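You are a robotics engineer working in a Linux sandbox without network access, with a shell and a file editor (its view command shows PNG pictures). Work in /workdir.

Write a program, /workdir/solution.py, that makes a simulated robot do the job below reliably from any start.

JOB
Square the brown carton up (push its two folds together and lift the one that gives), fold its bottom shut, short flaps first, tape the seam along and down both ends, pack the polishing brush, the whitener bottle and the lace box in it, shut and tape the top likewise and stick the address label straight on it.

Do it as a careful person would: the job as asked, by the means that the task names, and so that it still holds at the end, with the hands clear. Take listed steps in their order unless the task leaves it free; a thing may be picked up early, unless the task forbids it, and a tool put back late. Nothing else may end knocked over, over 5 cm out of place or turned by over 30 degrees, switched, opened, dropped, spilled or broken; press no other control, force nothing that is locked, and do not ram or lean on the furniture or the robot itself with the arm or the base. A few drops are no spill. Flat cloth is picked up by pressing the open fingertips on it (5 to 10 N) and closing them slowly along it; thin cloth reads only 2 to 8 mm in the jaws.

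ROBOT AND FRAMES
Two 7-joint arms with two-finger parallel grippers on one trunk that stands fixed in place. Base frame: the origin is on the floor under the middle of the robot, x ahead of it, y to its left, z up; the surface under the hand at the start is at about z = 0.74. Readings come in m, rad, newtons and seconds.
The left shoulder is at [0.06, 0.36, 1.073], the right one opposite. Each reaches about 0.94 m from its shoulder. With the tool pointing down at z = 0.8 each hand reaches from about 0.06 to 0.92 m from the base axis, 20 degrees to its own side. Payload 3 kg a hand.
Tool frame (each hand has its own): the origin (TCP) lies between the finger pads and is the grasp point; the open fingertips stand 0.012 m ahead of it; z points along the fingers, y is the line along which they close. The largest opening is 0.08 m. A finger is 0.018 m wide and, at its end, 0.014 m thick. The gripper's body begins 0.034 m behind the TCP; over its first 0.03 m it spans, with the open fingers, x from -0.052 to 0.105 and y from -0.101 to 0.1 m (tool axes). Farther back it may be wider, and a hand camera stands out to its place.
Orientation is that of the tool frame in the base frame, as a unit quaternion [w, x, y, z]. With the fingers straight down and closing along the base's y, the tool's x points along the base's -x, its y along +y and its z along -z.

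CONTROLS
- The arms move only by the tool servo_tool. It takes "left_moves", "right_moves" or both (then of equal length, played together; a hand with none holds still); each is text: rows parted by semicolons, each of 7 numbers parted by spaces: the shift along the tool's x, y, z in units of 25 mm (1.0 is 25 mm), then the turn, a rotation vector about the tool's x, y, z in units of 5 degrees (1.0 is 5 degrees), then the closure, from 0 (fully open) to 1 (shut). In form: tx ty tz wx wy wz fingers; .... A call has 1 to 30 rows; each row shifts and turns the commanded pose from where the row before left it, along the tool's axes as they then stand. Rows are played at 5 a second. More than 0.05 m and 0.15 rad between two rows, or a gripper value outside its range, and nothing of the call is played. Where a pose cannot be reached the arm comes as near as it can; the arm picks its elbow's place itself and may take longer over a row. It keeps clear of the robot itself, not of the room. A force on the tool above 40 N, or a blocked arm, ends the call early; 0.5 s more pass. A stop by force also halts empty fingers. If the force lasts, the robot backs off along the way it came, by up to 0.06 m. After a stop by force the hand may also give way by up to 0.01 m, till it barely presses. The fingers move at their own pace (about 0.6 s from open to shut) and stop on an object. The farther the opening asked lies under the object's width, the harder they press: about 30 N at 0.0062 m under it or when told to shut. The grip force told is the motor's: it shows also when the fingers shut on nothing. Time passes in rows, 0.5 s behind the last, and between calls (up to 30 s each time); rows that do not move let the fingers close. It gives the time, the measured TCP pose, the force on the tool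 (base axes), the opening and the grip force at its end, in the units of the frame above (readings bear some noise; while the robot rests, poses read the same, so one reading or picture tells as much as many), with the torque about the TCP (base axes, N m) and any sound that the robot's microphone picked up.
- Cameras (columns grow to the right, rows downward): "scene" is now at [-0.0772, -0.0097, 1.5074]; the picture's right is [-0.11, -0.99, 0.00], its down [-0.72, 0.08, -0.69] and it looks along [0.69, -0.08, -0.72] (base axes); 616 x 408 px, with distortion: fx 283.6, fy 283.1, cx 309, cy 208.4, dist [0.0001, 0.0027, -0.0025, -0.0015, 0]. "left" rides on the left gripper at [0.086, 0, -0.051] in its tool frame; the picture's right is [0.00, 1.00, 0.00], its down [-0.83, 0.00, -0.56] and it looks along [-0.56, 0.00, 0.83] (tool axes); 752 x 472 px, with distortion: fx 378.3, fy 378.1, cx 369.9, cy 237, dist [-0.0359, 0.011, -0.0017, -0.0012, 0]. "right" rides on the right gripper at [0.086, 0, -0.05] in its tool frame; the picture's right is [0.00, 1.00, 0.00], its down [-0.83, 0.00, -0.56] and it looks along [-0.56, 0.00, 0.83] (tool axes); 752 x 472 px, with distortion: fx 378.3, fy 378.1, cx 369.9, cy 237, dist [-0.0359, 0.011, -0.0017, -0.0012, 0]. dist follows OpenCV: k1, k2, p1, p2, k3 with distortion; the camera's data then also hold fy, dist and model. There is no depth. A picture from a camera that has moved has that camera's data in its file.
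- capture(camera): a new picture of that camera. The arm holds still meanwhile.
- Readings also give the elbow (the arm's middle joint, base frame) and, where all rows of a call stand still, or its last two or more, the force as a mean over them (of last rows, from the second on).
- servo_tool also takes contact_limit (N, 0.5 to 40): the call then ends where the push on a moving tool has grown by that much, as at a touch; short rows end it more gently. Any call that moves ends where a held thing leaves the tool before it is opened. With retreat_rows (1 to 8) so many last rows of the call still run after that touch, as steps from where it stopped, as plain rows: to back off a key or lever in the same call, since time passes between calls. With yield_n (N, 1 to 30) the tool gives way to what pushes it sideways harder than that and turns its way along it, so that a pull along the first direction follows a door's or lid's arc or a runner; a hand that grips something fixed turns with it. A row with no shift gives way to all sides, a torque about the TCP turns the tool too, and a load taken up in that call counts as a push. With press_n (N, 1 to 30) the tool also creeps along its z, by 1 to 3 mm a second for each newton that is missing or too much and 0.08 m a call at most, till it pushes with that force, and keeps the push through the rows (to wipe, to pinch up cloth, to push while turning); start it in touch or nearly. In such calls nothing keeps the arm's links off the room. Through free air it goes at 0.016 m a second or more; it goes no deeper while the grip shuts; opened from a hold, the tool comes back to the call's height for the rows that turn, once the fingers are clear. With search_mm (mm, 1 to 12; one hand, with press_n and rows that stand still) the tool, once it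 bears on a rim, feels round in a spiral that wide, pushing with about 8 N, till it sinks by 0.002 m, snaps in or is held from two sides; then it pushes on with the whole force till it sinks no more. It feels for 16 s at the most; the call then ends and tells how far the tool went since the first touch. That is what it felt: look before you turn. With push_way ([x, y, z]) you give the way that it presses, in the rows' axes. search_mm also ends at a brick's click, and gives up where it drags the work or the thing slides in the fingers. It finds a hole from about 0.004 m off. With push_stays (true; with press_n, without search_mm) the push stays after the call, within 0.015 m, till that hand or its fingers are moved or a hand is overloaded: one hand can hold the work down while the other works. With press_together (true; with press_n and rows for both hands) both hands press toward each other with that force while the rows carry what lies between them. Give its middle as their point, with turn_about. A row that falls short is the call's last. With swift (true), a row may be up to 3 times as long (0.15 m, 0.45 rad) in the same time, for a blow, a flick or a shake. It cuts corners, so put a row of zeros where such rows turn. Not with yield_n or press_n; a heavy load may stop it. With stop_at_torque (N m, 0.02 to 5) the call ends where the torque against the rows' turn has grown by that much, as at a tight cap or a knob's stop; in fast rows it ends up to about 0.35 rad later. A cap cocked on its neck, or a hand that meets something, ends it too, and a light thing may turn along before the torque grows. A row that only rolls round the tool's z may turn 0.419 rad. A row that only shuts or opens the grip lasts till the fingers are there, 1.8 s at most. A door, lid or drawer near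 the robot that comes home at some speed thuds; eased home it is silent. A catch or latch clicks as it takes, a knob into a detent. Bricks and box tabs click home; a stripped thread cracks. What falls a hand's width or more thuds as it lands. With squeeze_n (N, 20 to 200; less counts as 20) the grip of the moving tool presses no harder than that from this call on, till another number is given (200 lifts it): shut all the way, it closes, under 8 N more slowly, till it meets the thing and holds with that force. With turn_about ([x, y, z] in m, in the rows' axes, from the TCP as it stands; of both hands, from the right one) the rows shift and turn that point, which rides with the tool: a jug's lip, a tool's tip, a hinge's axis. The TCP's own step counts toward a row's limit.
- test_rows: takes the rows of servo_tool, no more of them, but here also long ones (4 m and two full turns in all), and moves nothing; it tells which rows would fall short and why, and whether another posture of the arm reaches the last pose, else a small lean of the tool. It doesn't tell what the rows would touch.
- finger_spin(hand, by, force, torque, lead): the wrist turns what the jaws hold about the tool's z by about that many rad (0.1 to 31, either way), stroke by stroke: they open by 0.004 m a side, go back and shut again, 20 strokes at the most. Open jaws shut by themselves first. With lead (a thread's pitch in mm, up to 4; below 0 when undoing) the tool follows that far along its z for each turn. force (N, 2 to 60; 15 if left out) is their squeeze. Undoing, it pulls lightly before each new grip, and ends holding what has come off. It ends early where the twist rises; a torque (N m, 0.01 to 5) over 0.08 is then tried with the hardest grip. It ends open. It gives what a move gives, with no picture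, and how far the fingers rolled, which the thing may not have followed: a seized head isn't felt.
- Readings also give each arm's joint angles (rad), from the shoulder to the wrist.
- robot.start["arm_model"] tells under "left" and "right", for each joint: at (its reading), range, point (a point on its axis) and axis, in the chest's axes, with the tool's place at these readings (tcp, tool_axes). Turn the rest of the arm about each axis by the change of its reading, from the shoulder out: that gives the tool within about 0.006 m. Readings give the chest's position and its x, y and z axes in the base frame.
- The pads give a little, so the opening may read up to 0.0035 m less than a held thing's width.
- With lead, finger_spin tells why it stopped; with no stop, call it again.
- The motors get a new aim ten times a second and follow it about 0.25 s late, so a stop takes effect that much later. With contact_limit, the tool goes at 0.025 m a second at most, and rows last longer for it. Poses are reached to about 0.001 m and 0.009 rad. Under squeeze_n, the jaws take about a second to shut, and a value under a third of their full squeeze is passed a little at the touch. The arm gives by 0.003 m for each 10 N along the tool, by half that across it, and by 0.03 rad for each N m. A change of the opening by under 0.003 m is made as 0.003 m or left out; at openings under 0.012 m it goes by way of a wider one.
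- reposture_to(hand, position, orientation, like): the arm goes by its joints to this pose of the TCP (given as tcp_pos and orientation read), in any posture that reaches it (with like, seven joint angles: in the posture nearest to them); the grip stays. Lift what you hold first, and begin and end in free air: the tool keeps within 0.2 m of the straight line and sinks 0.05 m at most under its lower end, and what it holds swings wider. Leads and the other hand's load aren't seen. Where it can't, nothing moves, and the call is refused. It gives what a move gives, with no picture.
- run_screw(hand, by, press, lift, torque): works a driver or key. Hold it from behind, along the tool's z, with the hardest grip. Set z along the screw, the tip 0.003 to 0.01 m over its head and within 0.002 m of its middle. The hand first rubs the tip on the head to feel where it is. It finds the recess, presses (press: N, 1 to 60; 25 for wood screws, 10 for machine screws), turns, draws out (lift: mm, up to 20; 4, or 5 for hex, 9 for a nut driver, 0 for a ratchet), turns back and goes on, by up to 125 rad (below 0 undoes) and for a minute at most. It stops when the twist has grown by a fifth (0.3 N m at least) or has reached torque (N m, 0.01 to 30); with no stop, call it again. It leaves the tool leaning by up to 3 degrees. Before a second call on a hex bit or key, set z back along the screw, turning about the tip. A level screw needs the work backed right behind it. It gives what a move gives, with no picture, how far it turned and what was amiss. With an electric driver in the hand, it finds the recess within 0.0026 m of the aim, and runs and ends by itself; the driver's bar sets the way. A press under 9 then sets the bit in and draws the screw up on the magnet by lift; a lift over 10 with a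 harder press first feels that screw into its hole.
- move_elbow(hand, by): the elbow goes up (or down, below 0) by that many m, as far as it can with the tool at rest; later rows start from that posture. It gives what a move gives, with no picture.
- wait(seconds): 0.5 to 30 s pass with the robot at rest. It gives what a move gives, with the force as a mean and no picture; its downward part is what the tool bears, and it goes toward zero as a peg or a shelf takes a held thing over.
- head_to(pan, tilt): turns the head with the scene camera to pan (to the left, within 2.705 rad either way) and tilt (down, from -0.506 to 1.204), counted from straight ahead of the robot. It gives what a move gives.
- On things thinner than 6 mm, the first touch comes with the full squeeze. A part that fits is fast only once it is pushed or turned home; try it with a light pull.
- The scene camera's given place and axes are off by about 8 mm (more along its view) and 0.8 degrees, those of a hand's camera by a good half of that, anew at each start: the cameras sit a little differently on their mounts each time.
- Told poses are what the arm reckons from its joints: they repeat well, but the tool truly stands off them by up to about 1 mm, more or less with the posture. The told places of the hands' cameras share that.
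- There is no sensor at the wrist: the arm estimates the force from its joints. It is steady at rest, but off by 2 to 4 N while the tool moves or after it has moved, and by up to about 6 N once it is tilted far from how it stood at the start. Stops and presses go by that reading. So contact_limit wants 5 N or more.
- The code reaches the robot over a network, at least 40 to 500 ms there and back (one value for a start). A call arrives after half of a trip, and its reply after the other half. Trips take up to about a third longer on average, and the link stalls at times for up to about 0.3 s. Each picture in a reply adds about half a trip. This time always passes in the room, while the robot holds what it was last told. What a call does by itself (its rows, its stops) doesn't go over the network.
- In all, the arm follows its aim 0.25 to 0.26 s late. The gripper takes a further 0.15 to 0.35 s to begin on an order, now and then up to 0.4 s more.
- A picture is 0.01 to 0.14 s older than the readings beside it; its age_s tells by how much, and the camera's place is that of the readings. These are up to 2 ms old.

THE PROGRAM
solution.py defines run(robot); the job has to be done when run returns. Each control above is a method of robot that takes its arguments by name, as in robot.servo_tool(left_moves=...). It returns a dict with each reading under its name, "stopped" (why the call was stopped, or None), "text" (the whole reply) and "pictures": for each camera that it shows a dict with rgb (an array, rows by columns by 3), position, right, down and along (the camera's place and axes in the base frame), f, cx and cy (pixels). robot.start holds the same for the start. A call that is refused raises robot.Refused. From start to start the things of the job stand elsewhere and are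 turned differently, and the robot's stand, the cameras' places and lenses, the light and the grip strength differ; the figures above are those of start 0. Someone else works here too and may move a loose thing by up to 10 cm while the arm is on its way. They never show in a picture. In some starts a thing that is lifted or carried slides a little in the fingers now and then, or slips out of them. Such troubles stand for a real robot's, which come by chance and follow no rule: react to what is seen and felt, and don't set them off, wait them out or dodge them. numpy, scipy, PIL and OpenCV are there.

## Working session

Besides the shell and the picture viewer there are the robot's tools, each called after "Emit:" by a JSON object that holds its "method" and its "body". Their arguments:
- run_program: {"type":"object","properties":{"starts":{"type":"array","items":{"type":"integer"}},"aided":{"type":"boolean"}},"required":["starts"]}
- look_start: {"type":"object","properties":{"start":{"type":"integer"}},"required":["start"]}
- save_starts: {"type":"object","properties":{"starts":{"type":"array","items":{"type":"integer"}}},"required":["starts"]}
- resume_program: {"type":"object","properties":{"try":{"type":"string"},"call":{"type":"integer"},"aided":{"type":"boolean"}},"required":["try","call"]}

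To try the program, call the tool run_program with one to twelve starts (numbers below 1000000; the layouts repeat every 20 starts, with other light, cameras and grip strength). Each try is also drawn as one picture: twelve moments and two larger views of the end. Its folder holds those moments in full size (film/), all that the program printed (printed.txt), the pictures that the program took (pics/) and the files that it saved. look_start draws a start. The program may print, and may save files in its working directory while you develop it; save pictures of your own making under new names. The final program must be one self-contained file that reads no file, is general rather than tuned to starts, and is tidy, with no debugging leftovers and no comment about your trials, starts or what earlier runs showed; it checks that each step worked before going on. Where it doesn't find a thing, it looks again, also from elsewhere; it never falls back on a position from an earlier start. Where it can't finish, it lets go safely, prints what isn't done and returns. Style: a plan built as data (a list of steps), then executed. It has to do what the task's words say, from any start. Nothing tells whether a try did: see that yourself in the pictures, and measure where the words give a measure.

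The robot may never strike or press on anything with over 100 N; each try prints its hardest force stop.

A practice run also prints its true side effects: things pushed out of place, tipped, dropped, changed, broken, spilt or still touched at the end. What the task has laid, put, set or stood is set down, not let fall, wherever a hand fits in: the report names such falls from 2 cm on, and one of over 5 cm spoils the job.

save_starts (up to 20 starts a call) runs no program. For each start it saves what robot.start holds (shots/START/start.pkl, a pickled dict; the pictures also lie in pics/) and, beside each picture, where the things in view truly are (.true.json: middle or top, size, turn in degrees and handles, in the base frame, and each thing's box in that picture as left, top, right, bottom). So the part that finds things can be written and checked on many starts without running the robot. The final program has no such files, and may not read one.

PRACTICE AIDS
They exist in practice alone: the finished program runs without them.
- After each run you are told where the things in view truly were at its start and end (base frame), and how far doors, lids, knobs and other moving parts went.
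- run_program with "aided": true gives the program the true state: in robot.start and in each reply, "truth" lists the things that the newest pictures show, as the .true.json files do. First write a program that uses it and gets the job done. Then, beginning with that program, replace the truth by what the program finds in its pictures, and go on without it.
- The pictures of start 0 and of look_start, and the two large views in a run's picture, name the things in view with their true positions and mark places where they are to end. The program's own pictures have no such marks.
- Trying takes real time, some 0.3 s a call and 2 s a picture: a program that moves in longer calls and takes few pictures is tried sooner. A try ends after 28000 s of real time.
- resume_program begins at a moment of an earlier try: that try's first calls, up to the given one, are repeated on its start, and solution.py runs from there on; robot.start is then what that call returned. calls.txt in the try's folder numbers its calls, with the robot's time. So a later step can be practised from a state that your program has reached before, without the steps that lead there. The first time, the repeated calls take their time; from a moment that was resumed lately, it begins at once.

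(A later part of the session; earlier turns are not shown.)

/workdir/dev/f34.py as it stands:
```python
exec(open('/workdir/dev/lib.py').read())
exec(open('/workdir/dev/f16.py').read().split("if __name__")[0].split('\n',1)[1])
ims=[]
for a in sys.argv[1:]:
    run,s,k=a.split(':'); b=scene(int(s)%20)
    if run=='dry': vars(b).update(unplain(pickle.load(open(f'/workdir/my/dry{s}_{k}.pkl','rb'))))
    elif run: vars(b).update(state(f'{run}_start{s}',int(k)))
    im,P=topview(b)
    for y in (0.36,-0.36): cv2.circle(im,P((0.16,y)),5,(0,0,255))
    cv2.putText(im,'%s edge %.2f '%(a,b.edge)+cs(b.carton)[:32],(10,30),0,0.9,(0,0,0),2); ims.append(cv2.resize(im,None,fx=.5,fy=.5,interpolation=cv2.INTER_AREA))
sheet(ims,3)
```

Emit:
{"method": "run_program", "body": {"starts": [39,22,27,36,40,43,46,48], "aided": true}}

```text
start 39: the program ran to its end; ended at 602 s after 218 calls; force stops 1, the hardest at 40 N; side effects: none; picture: runs/072_start39/film.png
truly, at the start (base frame, m): brown carton middle [0.699, -0.254, 0.742], turned -109.0 degrees; polishing brush middle [0.588, 0.001, 0.759], turned 156.0 degrees; brown carton inside top [0.657, -0.24, 0.828], turned -109.0 degrees; whitener bottle middle [0.693, 0.112, 0.775], turned 93.0 degrees; lace box middle [0.569, 0.181, 0.755], turned -28.0 degrees; address label middle [0.814, 0.037, 0.815], turned -63.0 degrees; brown carton back bottom flap middle [0.556, -0.385, 0.752], turned to 0.0 degrees (shut 90.0, open 0.0); brown carton front bottom flap middle [0.61, -0.224, 0.742], turned to 0.0 degrees (shut 90.0, open 0.0); brown carton back wall middle [0.645, -0.415, 0.752], turned to 178.0 degrees (shut 90.0, open 0.0); brown carton left bottom flap middle [0.625, -0.192, 0.749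], turned to 0.0 degrees (shut 90.0, open 0.0); brown carton left wall middle [0.71, -0.221, 0.749], turned to 2.0 degrees (shut 90.0, open 0.0); brown carton right bottom flap middle [0.549, -0.42, 0.745], turned to -0.0 degrees (shut 90.0, open 0.0); brown carton back top flap middle [0.734, -0.445, 0.752], turned to 0.0 degrees (shut 90.0, open 0.0); brown carton front top flap middle [0.788, -0.284, 0.742], turned to 0.0 degrees (shut 90.0, open 0.0); brown carton left top flap middle [0.795, -0.25, 0.749], turned to 0.0 degrees (shut 90.0, open 0.0); leaflet middle [0.983, -0.346, 0.873], turned -99.0 degrees
truly, at the end (base frame, m): brown carton middle [0.536, -0.184, 0.876], turned -100.0 degrees; polishing brush middle [0.588, 0.001, 0.759], turned 156.0 degrees; brown carton inside top [0.621, -0.2, 0.921], turned -100.0 degrees; whitener bottle middle [0.693, 0.112, 0.775], turned 93.0 degrees; lace box middle [0.569, 0.181, 0.755], turned -28.0 degrees; address label middle [0.814, 0.037, 0.815], turned -63.0 degrees; brown carton right bottom flap middle [0.6, -0.319, 0.966], turned to -0.0 degrees (shut 90.0, open 0.0); brown carton front bottom flap middle [0.536, -0.184, 0.97], turned to 0.0 degrees (shut 90.0, open 0.0); brown carton right wall middle [0.6, -0.319, 0.876], turned to 90.2 degrees (shut 90.0, open 0.0); brown carton back bottom flap middle [0.707, -0.214, 0.97], turned to 0.2 degrees (shut 90.0, open 0.0)
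truly, parts that move: brown carton back bottom flap turns from 90 (shut) to 0 (open) degrees: 0 at the start, -6.5 to 0.2 on the way, 0.2 at the end; brown carton front bottom flap turns from 90 (shut) to 0 (open) degrees: 0 at the start, 0 to 0 on the way, 0 at the end; brown carton back wall turns from 90 (shut) to 0 (open) degrees: 178 at the start, 45.7 to 178 on the way, 89.8 at the end; brown carton left bottom flap turns from 90 (shut) to 0 (open) degrees: 0 at the start, -0.2 to 0.1 on the way, -0.2 at the end; brown carton left wall turns from 90 (shut) to 0 (open) degrees: 2 at the start, 2 to 134.3 on the way, 90.2 at the end; brown carton right bottom flap turns from 90 (shut) to 0 (open) degrees: -0 at the start, -0.4 to 0.2 on the way, -0 at the end; brown carton back top flap turns from 90 (shut) to 0 (open) degrees: 0 at the start, -0.1 to 0 on the way, -0.1 at the end; brown carton front top flap turns from 90 (shut) to 0 (open) degrees: 0 at the start, 0 to 2.6 on the way, 1.4 at the end
FAILED 1 open_carton t=243 Trouble('stopped in row 6 (left hand): the force on the tool passed its limit at 40 N (the readings are from after the stop); the commanded pose is now the measured one') ['open_carton:1734', 'play:445', 'follow:425', 'fail:433']
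Trouble while trying to square the carton up: stopped in row 6 (left hand): the force on the tool passed its limit at 40 N (the readings are from after the stop); the commanded pose is now the measured one
FAILED 1 stand_up t=330 Trouble('the right hand missed the flap') ['stand_up:1753', 'check_pinch:1764']
Trouble while trying to square the carton up: the right hand missed the flap
FAILED 2 make_room t=476 Trouble('there is no place to work on the carton') ['make_room:1918']
Trouble while trying to fold the bottom shut: there is no place to work on the carton
FAILED 2 make_room t=476 Trouble('there is no place to work on the carton') ['make_room:1918']
Trouble while trying to fold the bottom shut: there is no place to work on the carton
FAILED 2 make_room t=476 Trouble('there is no place to work on the carton') ['make_room:1918']
Trouble while trying to fold the bottom shut: there is no place to work on the carton
FAILED 2 make_room t=476 Trouble('there is no place to work on the carton') ['make_room:1918']
Trouble while trying to fold the bottom shut: there is no place to work on the carton
FAILED 2 make_room t=476 Trouble('there is no place to work on the carton') ['make_room:1918']
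Trouble while trying to fold the bottom shut: there is no place to work on the carton
GAVE UP at 2 fold the bottom shut

start 22: the program ran to its end; ended at 1576 s after 616 calls; force stops 0; side effects: none; picture: runs/072_start22/film.png
truly, at the start (base frame, m): brown carton middle [0.549, -0.132, 0.742], turned -101.0 degrees; polishing brush middle [0.326, -0.078, 0.759], turned 30.0 degrees; brown carton inside top [0.505, -0.124, 0.828], turned -101.0 degrees; whitener bottle middle [0.342, 0.037, 0.775], turned -2.0 degrees; lace box middle [0.434, 0.14, 0.755], turned 85.0 degrees; address label middle [0.561, 0.125, 0.815], turned -64.0 degrees; label feeder middle [0.585, 0.137, 0.777], turned -64.0 degrees; steel rod middle [0.455, 0.352, 0.762], turned 0.0 degrees; leaflet middle [0.783, -0.251, 0.873], turned -96.0 degrees; steel rod middle [0.455, 0.386, 0.762], turned 0.0 degrees; brown carton back top flap middle [0.61, -0.317, 0.752], turned to 0.0 degrees (shut 90.0, open 0.0); steel rod middle [0.455, 0.42, 0.762], turned 0.0 degrees; brown carton back wall middle [0.517, -0.299, 0.752], turned to 178.0 degrees (shut 90.0, open 0.0); steel rod middle [0.455, 0.454, 0.762], turned 0.0 degrees; brown carton left wall middle [0.555, -0.098, 0.749], turned to 2.0 degrees (shut 90.0, open 0.0); brown carton left bottom flap middle [0.467, -0.081, 0.749], turned to 0.0 degrees (shut 90.0, open 0.0)
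truly, at the end (base frame, m): brown carton middle [0.379, -0.176, 0.792], turned 39.0 degrees; whitener bottle middle [0.478, -0.267, 0.781], turned 161.0 degrees; address label middle [0.41, -0.208, 0.845], turned 130.0 degrees; brown carton back top flap middle [0.465, -0.275, 0.843], turned to 90.3 degrees (shut 90.0, open 0.0); brown carton left top flap middle [0.374, -0.292, 0.835], turned to 95.1 degrees (shut 90.0, open 0.0); brown carton front top flap middle [0.406, -0.21, 0.843], turned to 90.4 degrees (shut 90.0, open 0.0); brown carton left wall middle [0.341, -0.32, 0.792], turned to 88.6 degrees (shut 90.0, open 0.0); brown carton back wall middle [0.492, -0.308, 0.792], turned to 91.4 degrees (shut 90.0, open 0.0); brown carton right top flap middle [0.497, -0.193, 0.837], turned to 93.1 degrees (shut 90.0, open 0.0); steel rod middle [0.455, 0.386, 0.762], turned 0.0 degrees; steel rod middle [0.455, 0.42, 0.762], turned 0.0 degrees; steel rod middle [0.455, 0.352, 0.762], turned 0.0 degrees; steel rod middle [0.455, 0.454, 0.762], turned 0.0 degrees; steel rod middle [0.455, 0.488, 0.762], turned 0.0 degrees
truly, parts that move: brown carton back top flap turns from 90 (shut) to 0 (open) degrees: 0 at the start, -3.2 to 90.5 on the way, 90.3 at the end; brown carton back wall turns from 90 (shut) to 0 (open) degrees: 178 at the start, 45.8 to 178 on the way, 91.4 at the end; brown carton left wall turns from 90 (shut) to 0 (open) degrees: 2 at the start, 2 to 134.2 on the way, 88.6 at the end; brown carton left bottom flap turns from 90 (shut) to 0 (open) degrees: 0 at the start, -0.1 to 153.7 on the way, 90 at the end; brown carton left top flap turns from 90 (shut) to 0 (open) degrees: 0 at the start, -1.3 to 156.2 on the way, 95.1 at the end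; brown carton front bottom flap turns from 90 (shut) to 0 (open) degrees: 0 at the start, 0 to 90.5 on the way, 90.2 at the end; brown carton front top flap turns from 90 (shut) to 0 (open) degrees: 0 at the start, -0.6 to 90.5 on the way, 90.4 at the end; brown carton back bottom flap turns from 90 (shut) to 0 (open) degrees: 0 at the start, -4.9 to 90.4 on the way, 90 at the end
FAILED 3 tape_seam t=524 Trouble('stopped (right hand): the held thing left the tool; the commanded pose is now the measured one') ['tape_seam:1970', 'put_back:1591', 'take_up:1492', 'take_up:597', '<genexpr>:597']
Trouble while trying to tape the bottom: stopped (right hand): the held thing left the tool; the commanded pose is now the measured one
The tape gun has slipped out of the right hand.
ALL DONE upright 0.4349 -0.2418 yaw -140.7 sh 90.1 fl [87. 86. 91. 87.] | [0.379, -0.176, 0.792] 39.0/90 BTF=90 LTF=95 FTF=90 LW=89 RTF=93

start 27: the program ran to its end; ended at 1216 s after 572 calls; force stops 0; side effects: none; picture: runs/072_start27/film.png
truly, at the start (base frame, m): polishing brush middle [0.479, 0.145, 0.759], turned 65.0 degrees; brown carton inside top [0.364, -0.123, 0.828], turned -68.0 degrees; whitener bottle middle [0.589, -0.015, 0.775], turned -87.0 degrees; lace box middle [0.353, 0.158, 0.755], turned 115.0 degrees; address label middle [0.619, 0.15, 0.815], turned -65.0 degrees; label feeder middle [0.642, 0.161, 0.777], turned -65.0 degrees; leaflet middle [0.837, -0.228, 0.873], turned -92.0 degrees; brown carton back top flap middle [0.557, -0.227, 0.752], turned to 0.0 degrees (shut 90.0, open 0.0); steel rod middle [0.505, 0.402, 0.762], turned 0.0 degrees; brown carton left top flap middle [0.475, -0.039, 0.749], turned to 0.0 degrees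 (shut 90.0, open 0.0); brown carton back wall middle [0.47, -0.263, 0.752], turned to 178.0 degrees (shut 90.0, open 0.0); brown carton front top flap middle [0.492, -0.07, 0.742], turned to 0.0 degrees (shut 90.0, open 0.0); steel rod middle [0.505, 0.436, 0.762], turned 0.0 degrees; steel rod middle [0.505, 0.47, 0.762], turned 0.0 degrees; brown carton left wall middle [0.392, -0.074, 0.749], turned to 2.0 degrees (shut 90.0, open 0.0); brown carton back bottom flap middle [0.384, -0.299, 0.752], turned to 0.0 degrees (shut 90.0, open 0.0)
truly, at the end (base frame, m): brown carton middle [0.397, -0.139, 0.792], turned 41.0 degrees; polishing brush middle [0.446, -0.227, 0.765], turned 126.0 degrees; lace box middle [0.459, -0.159, 0.762], turned 130.0 degrees; address label middle [0.432, -0.171, 0.845], turned 132.0 degrees; brown carton left top flap middle [0.396, -0.253, 0.836], turned to 93.8 degrees (shut 90.0, open 0.0); brown carton back top flap middle [0.487, -0.234, 0.843], turned to 90.3 degrees (shut 90.0, open 0.0); brown carton front top flap middle [0.426, -0.172, 0.843], turned to 90.4 degrees (shut 90.0, open 0.0); brown carton left wall middle [0.364, -0.282, 0.792], turned to 87.9 degrees (shut 90.0, open 0.0); brown carton back wall middle [0.515, -0.267, 0.792], turned to 92.1 degrees (shut 90.0, open 0.0); steel rod middle [0.505, 0.402, 0.762], turned 0.0 degrees; steel rod middle [0.505, 0.436, 0.762], turned 0.0 degrees
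truly, parts that move: brown carton back top flap turns from 90 (shut) to 0 (open) degrees: 0 at the start, -1.4 to 90.4 on the way, 90.3 at the end; brown carton left top flap turns from 90 (shut) to 0 (open) degrees: 0 at the start, -1.4 to 154.9 on the way, 93.8 at the end; brown carton back wall turns from 90 (shut) to 0 (open) degrees: 178 at the start, 46 to 178 on the way, 92.1 at the end; brown carton front top flap turns from 90 (shut) to 0 (open) degrees: 0 at the start, -0.9 to 90.4 on the way, 90.4 at the end; brown carton left wall turns from 90 (shut) to 0 (open) degrees: 2 at the start, 2 to 134 on the way, 87.9 at the end; brown carton back bottom flap turns from 90 (shut) to 0 (open) degrees: 0 at the start, -7.5 to 90.4 on the way, 90.3 at the end; brown carton left bottom flap turns from 90 (shut) to 0 (open) degrees: 0 at the start, -0.4 to 163.5 on the way, 90 at the end; brown carton front bottom flap turns from 90 (shut) to 0 (open) degrees: 0 at the start, -1.5 to 90.5 on the way, 90.3 at the end
FAILED 3 tape_seam t=460 Trouble('there are gaps in the tape') ['tape_seam:1973', 'check_tape:1987']
Trouble while trying to tape the bottom: there are gaps in the tape
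ALL DONE upright 0.4570 -0.2053 yaw -138.1 sh 90.1 fl [89. 85. 91. 86.] | [0.397, -0.139, 0.792] 41.0/90 LTF=94 BTF=90 FTF=90 LW=88

start 36: the program ran to its end; ended at 1363 s after 599 calls; force stops 0; side effects: none; picture: runs/072_start36/film.png
truly, at the start (base frame, m): brown carton middle [0.414, -0.125, 0.742], turned -81.0 degrees; polishing brush middle [0.338, 0.08, 0.759], turned 86.0 degrees; brown carton inside top [0.37, -0.132, 0.828], turned -81.0 degrees; whitener bottle middle [0.464, 0.089, 0.775], turned -81.0 degrees; lace box middle [0.334, 0.254, 0.755], turned 17.0 degrees; address label middle [0.603, 0.123, 0.815], turned -121.0 degrees; label feeder middle [0.625, 0.11, 0.777], turned -121.0 degrees; steel rod middle [0.455, 0.402, 0.762], turned 0.0 degrees; steel rod middle [0.455, 0.436, 0.762], turned 0.0 degrees; brown carton back top flap middle [0.533, -0.278, 0.752], turned to 0.0 degrees (shut 90.0, open 0.0); brown carton back wall middle [0.441, -0.293, 0.752], turned to 178.0 degrees (shut 90.0, open 0.0); steel rod middle [0.455, 0.47, 0.762], turned 0.0 degrees; brown carton front top flap middle [0.507, -0.111, 0.742], turned to 0.0 degrees (shut 90.0, open 0.0); brown carton left top flap middle [0.498, -0.076, 0.749], turned to 0.0 degrees (shut 90.0, open 0.0); brown carton left wall middle [0.409, -0.09, 0.749], turned to 2.0 degrees (shut 90.0, open 0.0); brown carton back bottom flap middle [0.348, -0.307, 0.752], turned to 0.0 degrees (shut 90.0, open 0.0)
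truly, at the end (base frame, m): brown carton middle [0.476, -0.134, 0.792], turned 42.0 degrees; polishing brush middle [0.519, -0.225, 0.765], turned 129.0 degrees; whitener bottle middle [0.575, -0.224, 0.781], turned 96.0 degrees; lace box middle [0.532, -0.157, 0.761], turned -49.0 degrees; address label middle [0.505, -0.169, 0.845], turned 132.0 degrees; brown carton left top flap middle [0.474, -0.254, 0.836], turned to 94.0 degrees (shut 90.0, open 0.0); brown carton back top flap middle [0.559, -0.234, 0.843], turned to 90.3 degrees (shut 90.0, open 0.0); brown carton left wall middle [0.442, -0.282, 0.792], turned to 91.7 degrees (shut 90.0, open 0.0); brown carton front top flap middle [0.505, -0.166, 0.843], turned to 90.4 degrees (shut 90.0, open 0.0); steel rod middle [0.455, 0.402, 0.762], turned 0.0 degrees; steel rod middle [0.455, 0.436, 0.762], turned 0.0 degrees; steel rod middle [0.455, 0.47, 0.762], turned 0.0 degrees
truly, parts that move: brown carton back top flap turns from 90 (shut) to 0 (open) degrees: 0 at the start, -1.5 to 90.4 on the way, 90.3 at the end; brown carton back wall turns from 90 (shut) to 0 (open) degrees: 178 at the start, 45.6 to 178 on the way, 88.3 at the end; brown carton front top flap turns from 90 (shut) to 0 (open) degrees: 0 at the start, -0.8 to 90.4 on the way, 90.4 at the end; brown carton left top flap turns from 90 (shut) to 0 (open) degrees: 0 at the start, -2 to 155.2 on the way, 94 at the end; brown carton left wall turns from 90 (shut) to 0 (open) degrees: 2 at the start, 2 to 134.4 on the way, 91.7 at the end; brown carton back bottom flap turns from 90 (shut) to 0 (open) degrees: 0 at the start, -6.2 to 90.4 on the way, 90.2 at the end; brown carton left bottom flap turns from 90 (shut) to 0 (open) degrees: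 0 at the start, -0.6 to 152.2 on the way, 89.7 at the end; brown carton front bottom flap turns from 90 (shut) to 0 (open) degrees: 0 at the start, 0 to 90.4 on the way, 90.3 at the end
FAILED 4 turn_over t=552 Trouble('stopped in row 7 (right hand): the arm was blocked; the commanded pose is now the measured one') ['turn_over:2014', 'play:445', 'follow:425', 'fail:433']
Trouble while trying to turn the carton over: stopped in row 7 (right hand): the arm was blocked; the commanded pose is now the measured one
FAILED 8 fold_short_flaps t=923 Trouble('moved meanwhile: tape gun') ['fold_short_flaps:1824', 'begin:1499', 'recheck:1459']
Trouble while trying to fold the top shut: moved meanwhile: tape gun
FAILED 8 fold_short_flaps t=960 Trouble('moved meanwhile: tape gun') ['fold_short_flaps:1824', 'begin:1499', 'recheck:1459']
Trouble while trying to fold the top shut: moved meanwhile: tape gun
FAILED 10 lay_label t=1259 Trouble('moved meanwhile: tape gun') ['lay_label:2121', 'begin:1499', 'recheck:1459']
Trouble while trying to lay the label on: moved meanwhile: tape gun
FAILED 10 lay_label t=1274 Trouble('moved meanwhile: tape gun') ['lay_label:2121', 'begin:1499', 'recheck:1459']
Trouble while trying to lay the label on: moved meanwhile: tape gun
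ALL DONE upright 0.5299 -0.2015 yaw -137.4 sh 90.0 fl [88. 87. 91. 89.] | [0.476, -0.134, 0.792] 42.0/90 LTF=94 BTF=90 LW=92 FTF=90

start 40: the program ran to its end; ended at 1030 s after 482 calls; force stops 7, the hardest at 59 N; side effects: none; picture: runs/072_start40/film.png
truly, at the start (base frame, m): brown carton middle [0.524, -0.224, 0.742], turned -93.0 degrees; polishing brush middle [0.652, 0.186, 0.759], turned 19.0 degrees; brown carton inside top [0.48, -0.221, 0.828], turned -93.0 degrees; whitener bottle middle [0.524, -0.025, 0.775], turned 173.0 degrees; lace box middle [0.528, 0.1, 0.755], turned 117.0 degrees; address label middle [0.703, 0.03, 0.815], turned -77.0 degrees; brown carton back wall middle [0.514, -0.394, 0.752], turned to 178.0 degrees (shut 90.0, open 0.0); brown carton back top flap middle [0.608, -0.399, 0.752], turned to 0.0 degrees (shut 90.0, open 0.0); brown carton back bottom flap middle [0.421, -0.388, 0.752], turned to 0.0 degrees (shut 90.0, open 0.0); steel rod middle [0.605, 0.302, 0.762], turned 0.0 degrees; steel rod middle [0.605, 0.336, 0.762], turned 0.0 degrees; label feeder middle [0.728, 0.036, 0.777], turned -77.0 degrees; brown carton front top flap middle [0.618, -0.229, 0.742], turned to 0.0 degrees (shut 90.0, open 0.0); brown carton left wall middle [0.526, -0.189, 0.749], turned to 2.0 degrees (shut 90.0, open 0.0); brown carton front bottom flap middle [0.43, -0.219, 0.742], turned to 0.0 degrees (shut 90.0, open 0.0); steel rod middle [0.605, 0.37, 0.762], turned 0.0 degrees
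truly, at the end (base frame, m): brown carton middle [0.5, -0.083, 0.792], turned 35.0 degrees; polishing brush middle [0.536, -0.173, 0.765], turned 121.0 degrees; whitener bottle middle [0.591, -0.178, 0.781], turned -135.0 degrees; lace box middle [0.562, -0.104, 0.762], turned -57.0 degrees; address label middle [0.703, 0.03, 0.815], turned -77.0 degrees; brown carton back top flap middle [0.601, -0.222, 0.886], turned to 1.4 degrees (shut 90.0, open 0.0); brown carton left top flap middle [0.484, -0.198, 0.828], turned to 105.5 degrees (shut 90.0, open 0.0); brown carton left wall middle [0.451, -0.222, 0.792], turned to 88.4 degrees (shut 90.0, open 0.0); brown carton front top flap middle [0.505, -0.091, 0.885], turned to 13.9 degrees (shut 90.0, open 0.0)
truly, parts that move: brown carton back wall turns from 90 (shut) to 0 (open) degrees: 178 at the start, 45.6 to 178 on the way, 91.6 at the end; brown carton back top flap turns from 90 (shut) to 0 (open) degrees: 0 at the start, -1.4 to 12.2 on the way, 1.4 at the end; brown carton back bottom flap turns from 90 (shut) to 0 (open) degrees: 0 at the start, -4.7 to 90.3 on the way, 90 at the end; brown carton front top flap turns from 90 (shut) to 0 (open) degrees: 0 at the start, -1.3 to 30.8 on the way, 13.9 at the end; brown carton left wall turns from 90 (shut) to 0 (open) degrees: 2 at the start, 2 to 134.4 on the way, 88.4 at the end; brown carton front bottom flap turns from 90 (shut) to 0 (open) degrees: 0 at the start, 0 to 90.4 on the way, 90 at the end; brown carton left top flap turns from 90 (shut) to 0 (open) degrees: 0 at the start, -1.3 to 172 on the way, 105.5 at the end; brown carton left bottom flap turns from 90 (shut) to 0 (open) degrees: 0 at the start, -0.1 to 154.3 on the way, 89.8 at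 the end
now the measured one') ['tape_seam:1952', 'take:1583', 'shift:451', 'move:448', 'follow:425']
Trouble while trying to tape the bottom: stopped in row 8 (right hand): the held thing left the tool; the commanded pose is now the measured one
The tape gun has slipped out of the right hand.
FAILED 5 pack t=576 Trouble('stopped in row 6 (left hand): the held thing left the tool; the commanded pose is now the measured one') ['pack:2066', 'take:1583', 'shift:451', 'move:448', 'follow:425']
Trouble while trying to pack the lace box: stopped in row 6 (left hand): the held thing left the tool; the commanded pose is now the measured one
The lace box has slipped out of the left hand.
FAILED 8 fold_short_flaps t=800 Trouble('something is in the way of a short flap') ['fold_short_flaps:1831']
Trouble while trying to fold the top shut: something is in the way of a short flap
FAILED 8 fold_short_flaps t=851 Trouble('something is in the way of a short flap') ['fold_short_flaps:1831']
Trouble while trying to fold the top shut: something is in the way of a short flap
FAILED 8 fold_long_flaps t=927 Trouble('stopped in row 9 (left hand): the force on the tool passed its limit at 52 N (the readings are from after the stop); the commanded pose is now the measured one') ['fold_long_flaps:1844', 'play:445', 'follow:425', 'fail:433']
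Trouble while trying to fold the top shut: stopped in row 9 (left hand): the force on the tool passed its limit at 52 N (the readings are from after the stop); the commanded pose is now the measured one
FAILED 8 fold_long_flaps t=991 Trouble('stopped in row 8 (left hand): the force on the tool passed its limit at 48 N (the readings are from after the stop); the commanded pose is now the measured one') ['fold_long_flaps:1844', 'play:445', 'follow:425', 'fail:433']
Trouble while trying to fold the top shut: stopped in row 8 (left hand): the force on the tool passed its limit at 48 N (the readings are from after the stop); the commanded pose is now the measured one
FAILED 8 fold_long_flaps t=1018 Trouble('stopped in row 8 (left hand): the force on the tool passed its limit at 49 N (the readings are from after the stop); the commanded pose is now the measured one') ['fold_long_flaps:1844', 'play:445', 'follow:425', 'fail:433']
Trouble while trying to fold the top shut: stopped in row 8 (left hand): the force on the tool passed its limit at 49 N (the readings are from after the stop); the commanded pose is now the measured one
GAVE UP at 8 fold the top shut

start 43: the program ran to its end; ended at 1126 s after 531 calls; force stops 1, the hardest at 40 N; side effects: none; picture: runs/072_start43/film.png
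truly, at the start (base frame, m): brown carton middle [0.44, -0.304, 0.742], turned -91.0 degrees; polishing brush middle [0.362, 0.127, 0.759], turned 160.0 degrees; brown carton inside top [0.396, -0.303, 0.828], turned -91.0 degrees; whitener bottle middle [0.35, -0.082, 0.775], turned 90.0 degrees; lace box middle [0.352, 0.016, 0.755], turned -100.0 degrees; address label middle [0.58, -0.045, 0.815], turned -74.0 degrees; brown carton back wall middle [0.438, -0.473, 0.752], turned to 178.0 degrees (shut 90.0, open 0.0); brown carton back bottom flap middle [0.344, -0.472, 0.752], turned to 0.0 degrees (shut 90.0, open 0.0); brown carton back top flap middle [0.531, -0.475, 0.752], turned to 0.0 degrees (shut 90.0, open 0.0); red tape gun middle [0.473, -0.654, 0.769], turned -8.0 degrees; label feeder middle [0.605, -0.038, 0.777], turned -74.0 degrees; brown carton front bottom flap middle [0.347, -0.302, 0.742], turned to 0.0 degrees (shut 90.0, open 0.0); brown carton front top flap middle [0.534, -0.305, 0.742], turned to 0.0 degrees (shut 90.0, open 0.0); brown carton left wall middle [0.441, -0.269, 0.749], turned to 2.0 degrees (shut 90.0, open 0.0); brown carton left bottom flap middle [0.351, -0.267, 0.749], turned to 0.0 degrees (shut 90.0, open 0.0); steel rod middle [0.455, 0.252, 0.762], turned 0.0 degrees
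truly, at the end (base frame, m): brown carton middle [0.491, -0.312, 0.792], turned -110.0 degrees; polishing brush middle [0.345, 0.035, 0.759], turned 167.0 degrees; brown carton inside top [0.409, -0.283, 0.748], turned -110.0 degrees; whitener bottle middle [0.351, -0.081, 0.775], turned 90.0 degrees; lace box middle [0.427, -0.322, 0.762], turned -19.0 degrees; address label middle [0.58, -0.045, 0.815], turned -74.0 degrees; brown carton right top flap middle [0.369, -0.396, 0.882], turned to -0.0 degrees (shut 90.0, open 0.0); brown carton front top flap middle [0.492, -0.312, 0.886], turned to -1.2 degrees (shut 90.0, open 0.0); brown carton back top flap middle [0.329, -0.251, 0.886], turned to 0.5 degrees (shut 90.0, open 0.0); brown carton left top flap middle [0.451, -0.166, 0.882], turned to -0.2 degrees (shut 90.0, open 0.0); brown carton right wall middle [0.369, -0.396, 0.792], turned to 90.9 degrees (shut 90.0, open 0.0); steel rod middle [0.455, 0.388, 0.762], turned 0.0 degrees; steel rod middle [0.455, 0.422, 0.762], turned 0.0 degrees; steel rod middle [0.455, 0.354, 0.762], turned 0.0 degrees; brown carton back wall middle [0.329, -0.251, 0.792], turned to 89.1 degrees (shut 90.0, open 0.0); steel rod middle [0.455, 0.32, 0.762], turned 0.0 degrees
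truly, parts that move: brown carton back wall turns from 90 (shut) to 0 (open) degrees: 178 at the start, 45.4 to 178 on the way, 89.1 at the end; brown carton back bottom flap turns from 90 (shut) to 0 (open) degrees: 0 at the start, -6 to 90.4 on the way, 90.3 at the end; brown carton back top flap turns from 90 (shut) to 0 (open) degrees: 0 at the start, -0.3 to 1.2 on the way, 0.5 at the end; brown carton front bottom flap turns from 90 (shut) to 0 (open) degrees: 0 at the start, 0 to 90.5 on the way, 90.4 at the end; brown carton front top flap turns from 90 (shut) to 0 (open) degrees: 0 at the start, -1.2 to 2.8 on the way, -1.2 at the end; brown carton left wall turns from 90 (shut) to 0 (open) degrees: 2 at the start, 2 to 134.6 on the way, 90.9 at the end; brown carton left bottom flap turns from 90 (shut) to 0 (open) degrees: 0 at the start, -0.3 to 153.8 on the way, 91.2 at the end; brown carton left top flap turns from 90 (shut) to 0 (open) degrees: 0 at the start, -1.5 to 0 on the way, -0.2 at the end
(row 9: the arm would meet the other arm; short by 0.006 m and 0.0 rad; no clear posture reaches the last pose from here; it does with the tool turned by [0. ['pack:2067', 'begin:1497', 'take_up:1492', 'take_up:598', 'rehearse:588']
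Trouble while trying to pack the polishing brush: left hand would fall short: row 9 (row 9: the arm would meet the other arm; short by 0.006 m and 0.0 rad; no clear posture reaches the last pose from here; it does with the tool turned by [0.122, -0.227, -0.035] rad about the base axes)
FAILED 6 pack t=998 Trouble('left hand would fall short: row 9 (row 9: the arm would meet the other arm; short by 0.008 m and 0.0 rad; no clear posture reaches the last pose from here; it does with the tool turned by [0. ['pack:2067', 'begin:1497', 'take_up:1492', 'take_up:598', 'rehearse:588']
Trouble while trying to pack the polishing brush: left hand would fall short: row 9 (row 9: the arm would meet the other arm; short by 0.008 m and 0.0 rad; no clear posture reaches the last pose from here; it does with the tool turned by [0.122, -0.227, -0.035] rad about the base axes)
FAILED 6 pack t=1040 Trouble('left hand would fall short: row 9 (row 9: the arm would meet the other arm; short by 0.008 m and 0.0 rad; no clear posture reaches the last pose from here; it does with the tool turned by [0. ['pack:2067', 'begin:1497', 'take_up:1492', 'take_up:598', 'rehearse:588']
Trouble while trying to pack the polishing brush: left hand would fall short: row 9 (row 9: the arm would meet the other arm; short by 0.008 m and 0.0 rad; no clear posture reaches the last pose from here; it does with the tool turned by [0.122, -0.227, -0.035] rad about the base axes)
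FAILED 6 pack t=1072 Trouble('the left hand missed the polishing brush') ['pack:2066', 'take:1580']
Trouble while trying to pack the polishing brush: the left hand missed the polishing brush
FAILED 6 pack t=1106 Trouble('left hand would fall short: row 9 (row 9: the arm would meet the other arm; short by 0.008 m and 0.0 rad; no clear posture reaches the last pose from here; it does with the tool turned by [0. ['pack:2067', 'begin:1497', 'take_up:1492', 'take_up:598', 'rehearse:588']
Trouble while trying to pack the polishing brush: left hand would fall short: row 9 (row 9: the arm would meet the other arm; short by 0.008 m and 0.0 rad; no clear posture reaches the last pose from here; it does with the tool turned by [0.122, -0.227, -0.035] rad about the base axes)
GAVE UP at 6 pack the polishing brush

start 46: the program ran to its end; ended at 197 s after 82 calls; force stops 0; side effects: none; picture: runs/072_start46/film.png
truly, at the start (base frame, m): brown carton middle [0.619, -0.207, 0.742], turned -111.0 degrees; polishing brush middle [0.603, 0.045, 0.759], turned 20.0 degrees; brown carton inside top [0.577, -0.191, 0.828], turned -111.0 degrees; whitener bottle middle [0.611, 0.179, 0.775], turned 97.0 degrees; lace box middle [0.469, 0.135, 0.755], turned 49.0 degrees; address label middle [0.722, 0.009, 0.815], turned -95.0 degrees; brown carton front bottom flap middle [0.531, -0.174, 0.742], turned to 0.0 degrees (shut 90.0, open 0.0); brown carton back bottom flap middle [0.471, -0.333, 0.752], turned to 0.0 degrees (shut 90.0, open 0.0); brown carton left bottom flap middle [0.547, -0.142, 0.749], turned to 0.0 degrees (shut 90.0, open 0.0); brown carton back wall middle [0.559, -0.366, 0.752], turned to 178.0 degrees (shut 90.0, open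 0.0); brown carton left wall middle [0.631, -0.174, 0.749], turned to 2.0 degrees (shut 90.0, open 0.0); steel rod middle [0.605, 0.302, 0.762], turned 0.0 degrees; steel rod middle [0.605, 0.336, 0.762], turned 0.0 degrees; label feeder middle [0.748, 0.007, 0.777], turned -95.0 degrees; brown carton front top flap middle [0.707, -0.24, 0.742], turned to 0.0 degrees (shut 90.0, open 0.0); brown carton back top flap middle [0.646, -0.399, 0.752], turned to 0.0 degrees (shut 90.0, open 0.0)
truly, at the end (base frame, m): brown carton middle [0.549, -0.199, 0.876], turned -102.0 degrees; polishing brush middle [0.603, 0.045, 0.759], turned 20.0 degrees; brown carton inside top [0.634, -0.217, 0.921], turned -102.0 degrees; whitener bottle middle [0.611, 0.179, 0.775], turned 97.0 degrees; lace box middle [0.469, 0.135, 0.755], turned 49.0 degrees; address label middle [0.722, 0.009, 0.815], turned -95.0 degrees; brown carton right bottom flap middle [0.539, -0.4, 0.966], turned to -0.4 degrees (shut 90.0, open 0.0); brown carton back bottom flap middle [0.583, -0.366, 0.97], turned to 0.8 degrees (shut 90.0, open 0.0); brown carton front bottom flap middle [0.549, -0.199, 0.97], turned to -0.1 degrees (shut 90.0, open 0.0); brown carton right wall middle [0.539, -0.4, 0.876], turned to 22.6 degrees (shut 90.0, open 0.0); brown carton back wall middle [0.584, -0.367, 0.876], turned to 157.4 degrees (shut 90.0, open 0.0); brown carton left bottom flap middle [0.593, -0.165, 0.966], turned to 0.0 degrees (shut 90.0, open 0.0); brown carton right top flap middle [0.539, -0.4, 0.787], turned to 0.0 degrees (shut 90.0, open 0.0); brown carton left wall middle [0.593, -0.165, 0.876], turned to 22.6 degrees (shut 90.0, open 0.0); brown carton back top flap middle [0.583, -0.367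, 0.783], turned to 0.1 degrees (shut 90.0, open 0.0)
truly, parts that move: brown carton front bottom flap turns from 90 (shut) to 0 (open) degrees: 0 at the start, -0.1 to 0 on the way, -0.1 at the end; brown carton back bottom flap turns from 90 (shut) to 0 (open) degrees: 0 at the start, -7.5 to 1 on the way, 0.8 at the end; brown carton left bottom flap turns from 90 (shut) to 0 (open) degrees: 0 at the start, 0 to 0 on the way, 0 at the end; brown carton back wall turns from 90 (shut) to 0 (open) degrees: 178 at the start, 92.5 to 178 on the way, 157.4 at the end; brown carton left wall turns from 90 (shut) to 0 (open) degrees: 2 at the start, 2 to 87.5 on the way, 22.6 at the end; brown carton front top flap turns from 90 (shut) to 0 (open) degrees: 0 at the start, 0 to 2.7 on the way, 1.5 at the end; brown carton back top flap turns from 90 (shut) to 0 (open) degrees: 0 at the start, 0 to 0.1 on the way, 0.1 at the end; brown carton right top flap turns from 90 (shut) to 0 (open) degrees: -0 at the start, -0 to 0.1 on the way, 0 at the end
FAILED 1 true_up t=138 Trouble('there is no room to square the carton') ['true_up:1811']
Trouble while trying to square the carton up: there is no room to square the carton
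FAILED 1 true_up t=148 Trouble('there is no room to square the carton') ['true_up:1811']
Trouble while trying to square the carton up: there is no room to square the carton
FAILED 1 true_up t=159 Trouble('there is no room to square the carton') ['true_up:1811']
Trouble while trying to square the carton up: there is no room to square the carton
FAILED 1 true_up t=171 Trouble('there is no room to square the carton') ['true_up:1811']
Trouble while trying to square the carton up: there is no room to square the carton
FAILED 1 true_up t=184 Trouble('there is no room to square the carton') ['true_up:1811']
Trouble while trying to square the carton up: there is no room to square the carton
GAVE UP at 1 square the carton up

start 48: the program ran to its end; ended at 1692 s after 688 calls; force stops 0; side effects: none; picture: runs/072_start48/film.png
truly, at the start (base frame, m): brown carton middle [0.516, -0.218, 0.742], turned -120.0 degrees; polishing brush middle [0.345, 0.028, 0.759], turned 106.0 degrees; brown carton inside top [0.478, -0.196, 0.828], turned -120.0 degrees; whitener bottle middle [0.498, 0.219, 0.775], turned 147.0 degrees; lace box middle [0.309, 0.172, 0.755], turned -71.0 degrees; address label middle [0.489, 0.024, 0.815], turned -91.0 degrees; brown carton left top flap middle [0.612, -0.232, 0.749], turned to 0.0 degrees (shut 90.0, open 0.0); brown carton front top flap middle [0.597, -0.265, 0.742], turned to 0.0 degrees (shut 90.0, open 0.0); leaflet middle [0.817, -0.237, 0.873], turned -89.0 degrees; brown carton left wall middle [0.534, -0.187, 0.749], turned to 2.0 degrees (shut 90.0, open 0.0); brown carton back top flap middle [0.513, -0.412, 0.752], turned to 0.0 degrees (shut 90.0, open 0.0); brown carton back wall middle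 [0.431, -0.365, 0.752], turned to 178.0 degrees (shut 90.0, open 0.0); brown carton left bottom flap middle [0.456, -0.143, 0.749], turned to 0.0 degrees (shut 90.0, open 0.0); brown carton front bottom flap middle [0.435, -0.171, 0.742], turned to 0.0 degrees (shut 90.0, open 0.0); label feeder middle [0.515, 0.024, 0.777], turned -91.0 degrees; brown carton back bottom flap middle [0.35, -0.318, 0.752], turned to 0.0 degrees (shut 90.0, open 0.0)
truly, at the end (base frame, m): brown carton middle [0.44, -0.181, 0.792], turned 41.0 degrees; whitener bottle middle [0.544, -0.271, 0.779], turned -78.0 degrees; address label middle [0.473, -0.215, 0.845], turned 132.0 degrees; brown carton left top flap middle [0.438, -0.295, 0.835], turned to 96.2 degrees (shut 90.0, open 0.0); brown carton back top flap middle [0.53, -0.275, 0.843], turned to 90.3 degrees (shut 90.0, open 0.0); brown carton front top flap middle [0.468, -0.213, 0.843], turned to 90.4 degrees (shut 90.0, open 0.0); brown carton left wall middle [0.407, -0.324, 0.792], turned to 87.7 degrees (shut 90.0, open 0.0); brown carton back wall middle [0.558, -0.308, 0.792], turned to 92.3 degrees (shut 90.0, open 0.0); steel rod middle [0.455, 0.386, 0.762], turned 0.0 degrees; steel rod middle [0.455, 0.42, 0.762], turned 0.0 degrees; brown carton right top flap middle [0.56, -0.194, 0.835], turned to 94.9 degrees (shut 90.0, open 0.0); steel rod middle [0.455, 0.352, 0.762], turned 0.0 degrees; steel rod middle [0.455, 0.454, 0.762], turned 0.0 degrees; steel rod middle [0.455, 0.488, 0.762], turned 0.0 degrees
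truly, parts that move: brown carton left top flap turns from 90 (shut) to 0 (open) degrees: 0 at the start, -1.3 to 157.4 on the way, 96.2 at the end; brown carton front top flap turns from 90 (shut) to 0 (open) degrees: 0 at the start, -1.1 to 90.4 on the way, 90.4 at the end; brown carton left wall turns from 90 (shut) to 0 (open) degrees: 2 at the start, 2 to 133.5 on the way, 87.7 at the end; brown carton back top flap turns from 90 (shut) to 0 (open) degrees: 0 at the start, -2.3 to 90.4 on the way, 90.3 at the end; brown carton back wall turns from 90 (shut) to 0 (open) degrees: 178 at the start, 46.5 to 178 on the way, 92.3 at the end; brown carton left bottom flap turns from 90 (shut) to 0 (open) degrees: 0 at the start, -0.8 to 153 on the way, 89.9 at the end; brown carton front bottom flap turns from 90 (shut) to 0 (open) degrees: 0 at the start, 0 to 90.4 on the way, 90.3 at the end; brown carton back bottom flap turns from 90 (shut) to 0 (open) degrees: 0 at the start, -6 to 90.4 on the way, 90 at the end
FAILED 1 slide_clear t=330 Trouble('there is no room to open the carton') ['slide_clear:1725']
Trouble while trying to square the carton up: there is no room to open the carton
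FAILED 4 turn_over t=807 Trouble('moved meanwhile: tape gun') ['turn_over:2011', 'begin:1499', 'recheck:1459']
Trouble while trying to turn the carton over: moved meanwhile: tape gun
FAILED 5 make_room t=893 Trouble('moved meanwhile: tape gun') ['make_room:1915', 'carry:1770', 'begin:1499', 'recheck:1459']
Trouble while trying to pack the lace box: moved meanwhile: tape gun
FAILED 8 fold_long_flaps t=1199 Trouble('moved meanwhile: tape gun') ['fold_long_flaps:1841', 'begin:1499', 'recheck:1459']
Trouble while trying to fold the top shut: moved meanwhile: tape gun
FAILED 9 tape_seam t=1465 Trouble('the tape does not hold the flaps') ['tape_seam:1972']
Trouble while trying to tape the top: the tape does not hold the flaps
FAILED 10 lay_label t=1683 Trouble('the carton is not to be made out') ['lay_label:2129', 'label_on_top:2134', 'locate:1446']
Trouble while trying to lay the label on: the carton is not to be made out
Trouble while trying to lay the label on: the carton is not to be made out
Trouble while trying to lay the label on: the carton is not to be made out
Trouble while trying to lay the label on: the carton is not to be made out
Trouble while trying to lay the label on: the carton is not to be made out
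Trouble while trying to lay the label on: the carton is not to be made out
GAVE UP at 10 lay the label on
```

```bash
cd /workdir
for s in 39 22 27 36 40 43 46 48; do echo "== $s $(grep -o 'g22.[0-9]/[0-9]*' runs/072_start$s/log.txt | head -1)"; grep "^FAILED" runs/072_start$s/log.txt | cut -c8-110 | uniq -c -f3 | head -9; done; python3 dev/f34.py 072:39:2 072:46:1 072:43:6
```

```text
== 39 
      1 1 open_carton t=243 Trouble('stopped in row 6 (left hand): the force on the tool passed its limit at 40
      1 1 stand_up t=330 Trouble('the right hand missed the flap') ['stand_up:1753', 'check_pinch:1764']
      5 2 make_room t=476 Trouble('there is no place to work on the carton') ['make_room:1918']
== 22 g22.0/36
      1 3 tape_seam t=524 Trouble('stopped (right hand): the held thing left the tool; the commanded pose is no
== 27 g22.2/22
      1 3 tape_seam t=460 Trouble('there are gaps in the tape') ['tape_seam:1973', 'check_tape:1987']
== 36 g22.0/34
      1 4 turn_over t=552 Trouble('stopped in row 7 (right hand): the arm was blocked; the commanded pose is no
      2 8 fold_short_flaps t=923 Trouble('moved meanwhile: tape gun') ['fold_short_flaps:1824', 'begin:1499', '
      2 10 lay_label t=1259 Trouble('moved meanwhile: tape gun') ['lay_label:2121', 'begin:1499', 'recheck:1459
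== 40 g22.0/35
      1 1 slide_clear t=54 Trouble('stopped in row 2 (right hand): the force on the tool passed its limit at 42
      1 1 slide_clear t=75 Trouble('stopped in row 2 (right hand): the force on the tool passed its limit at 40
      1 3 tape_seam t=352 Trouble('stopped in row 8 (right hand): the held thing left the tool; the commanded p
      1 5 pack t=576 Trouble('stopped in row 6 (left hand): the held thing left the tool; the commanded pose is
      2 8 fold_short_flaps t=800 Trouble('something is in the way of a short flap') ['fold_short_flaps:1831']
      1 8 fold_long_flaps t=927 Trouble('stopped in row 9 (left hand): the force on the tool passed its limit a
      1 8 fold_long_flaps t=991 Trouble('stopped in row 8 (left hand): the force on the tool passed its limit a
      1 8 fold_long_flaps t=1018 Trouble('stopped in row 8 (left hand): the force on the tool passed its limit 
== 43 g22.0/38
      1 1 slide_clear t=83 Trouble('stopped in row 4 (right hand): the force on the tool passed its limit at 40
      1 1 slide_clear t=129 Trouble('the arms cannot reach there') ['slide_clear:1713', 'lift_aside:1601', 'put
      1 2 fold_short_flaps t=366 Trouble('the arms found no free way') ['fold_short_flaps:1824', 'begin:1497', 
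      2 6 pack t=956 Trouble('left hand would fall short: row 9 (row 9: the arm would meet the other arm; short
      1 6 pack t=1040 Trouble('left hand would fall short: row 9 (row 9: the arm would meet the other arm; shor
      1 6 pack t=1072 Trouble('the left hand missed the polishing brush') ['pack:2066', 'take:1580']
      1 6 pack t=1106 Trouble('left hand would fall short: row 9 (row 9: the arm would meet the other arm; shor
== 46 
      5 1 true_up t=138 Trouble('there is no room to square the carton') ['true_up:1811']
== 48 g22.0/22
      1 1 slide_clear t=330 Trouble('there is no room to open the carton') ['slide_clear:1725']
      1 4 turn_over t=807 Trouble('moved meanwhile: tape gun') ['turn_over:2011', 'begin:1499', 'recheck:1459']
      1 5 make_room t=893 Trouble('moved meanwhile: tape gun') ['make_room:1915', 'carry:1770', 'begin:1499', '
      1 8 fold_long_flaps t=1199 Trouble('moved meanwhile: tape gun') ['fold_long_flaps:1841', 'begin:1499', 'r
      1 9 tape_seam t=1465 Trouble('the tape does not hold the flaps') ['tape_seam:1972']
      1 10 lay_label t=1683 Trouble('the carton is not to be made out') ['lay_label:2129', 'label_on_top:2134',
```

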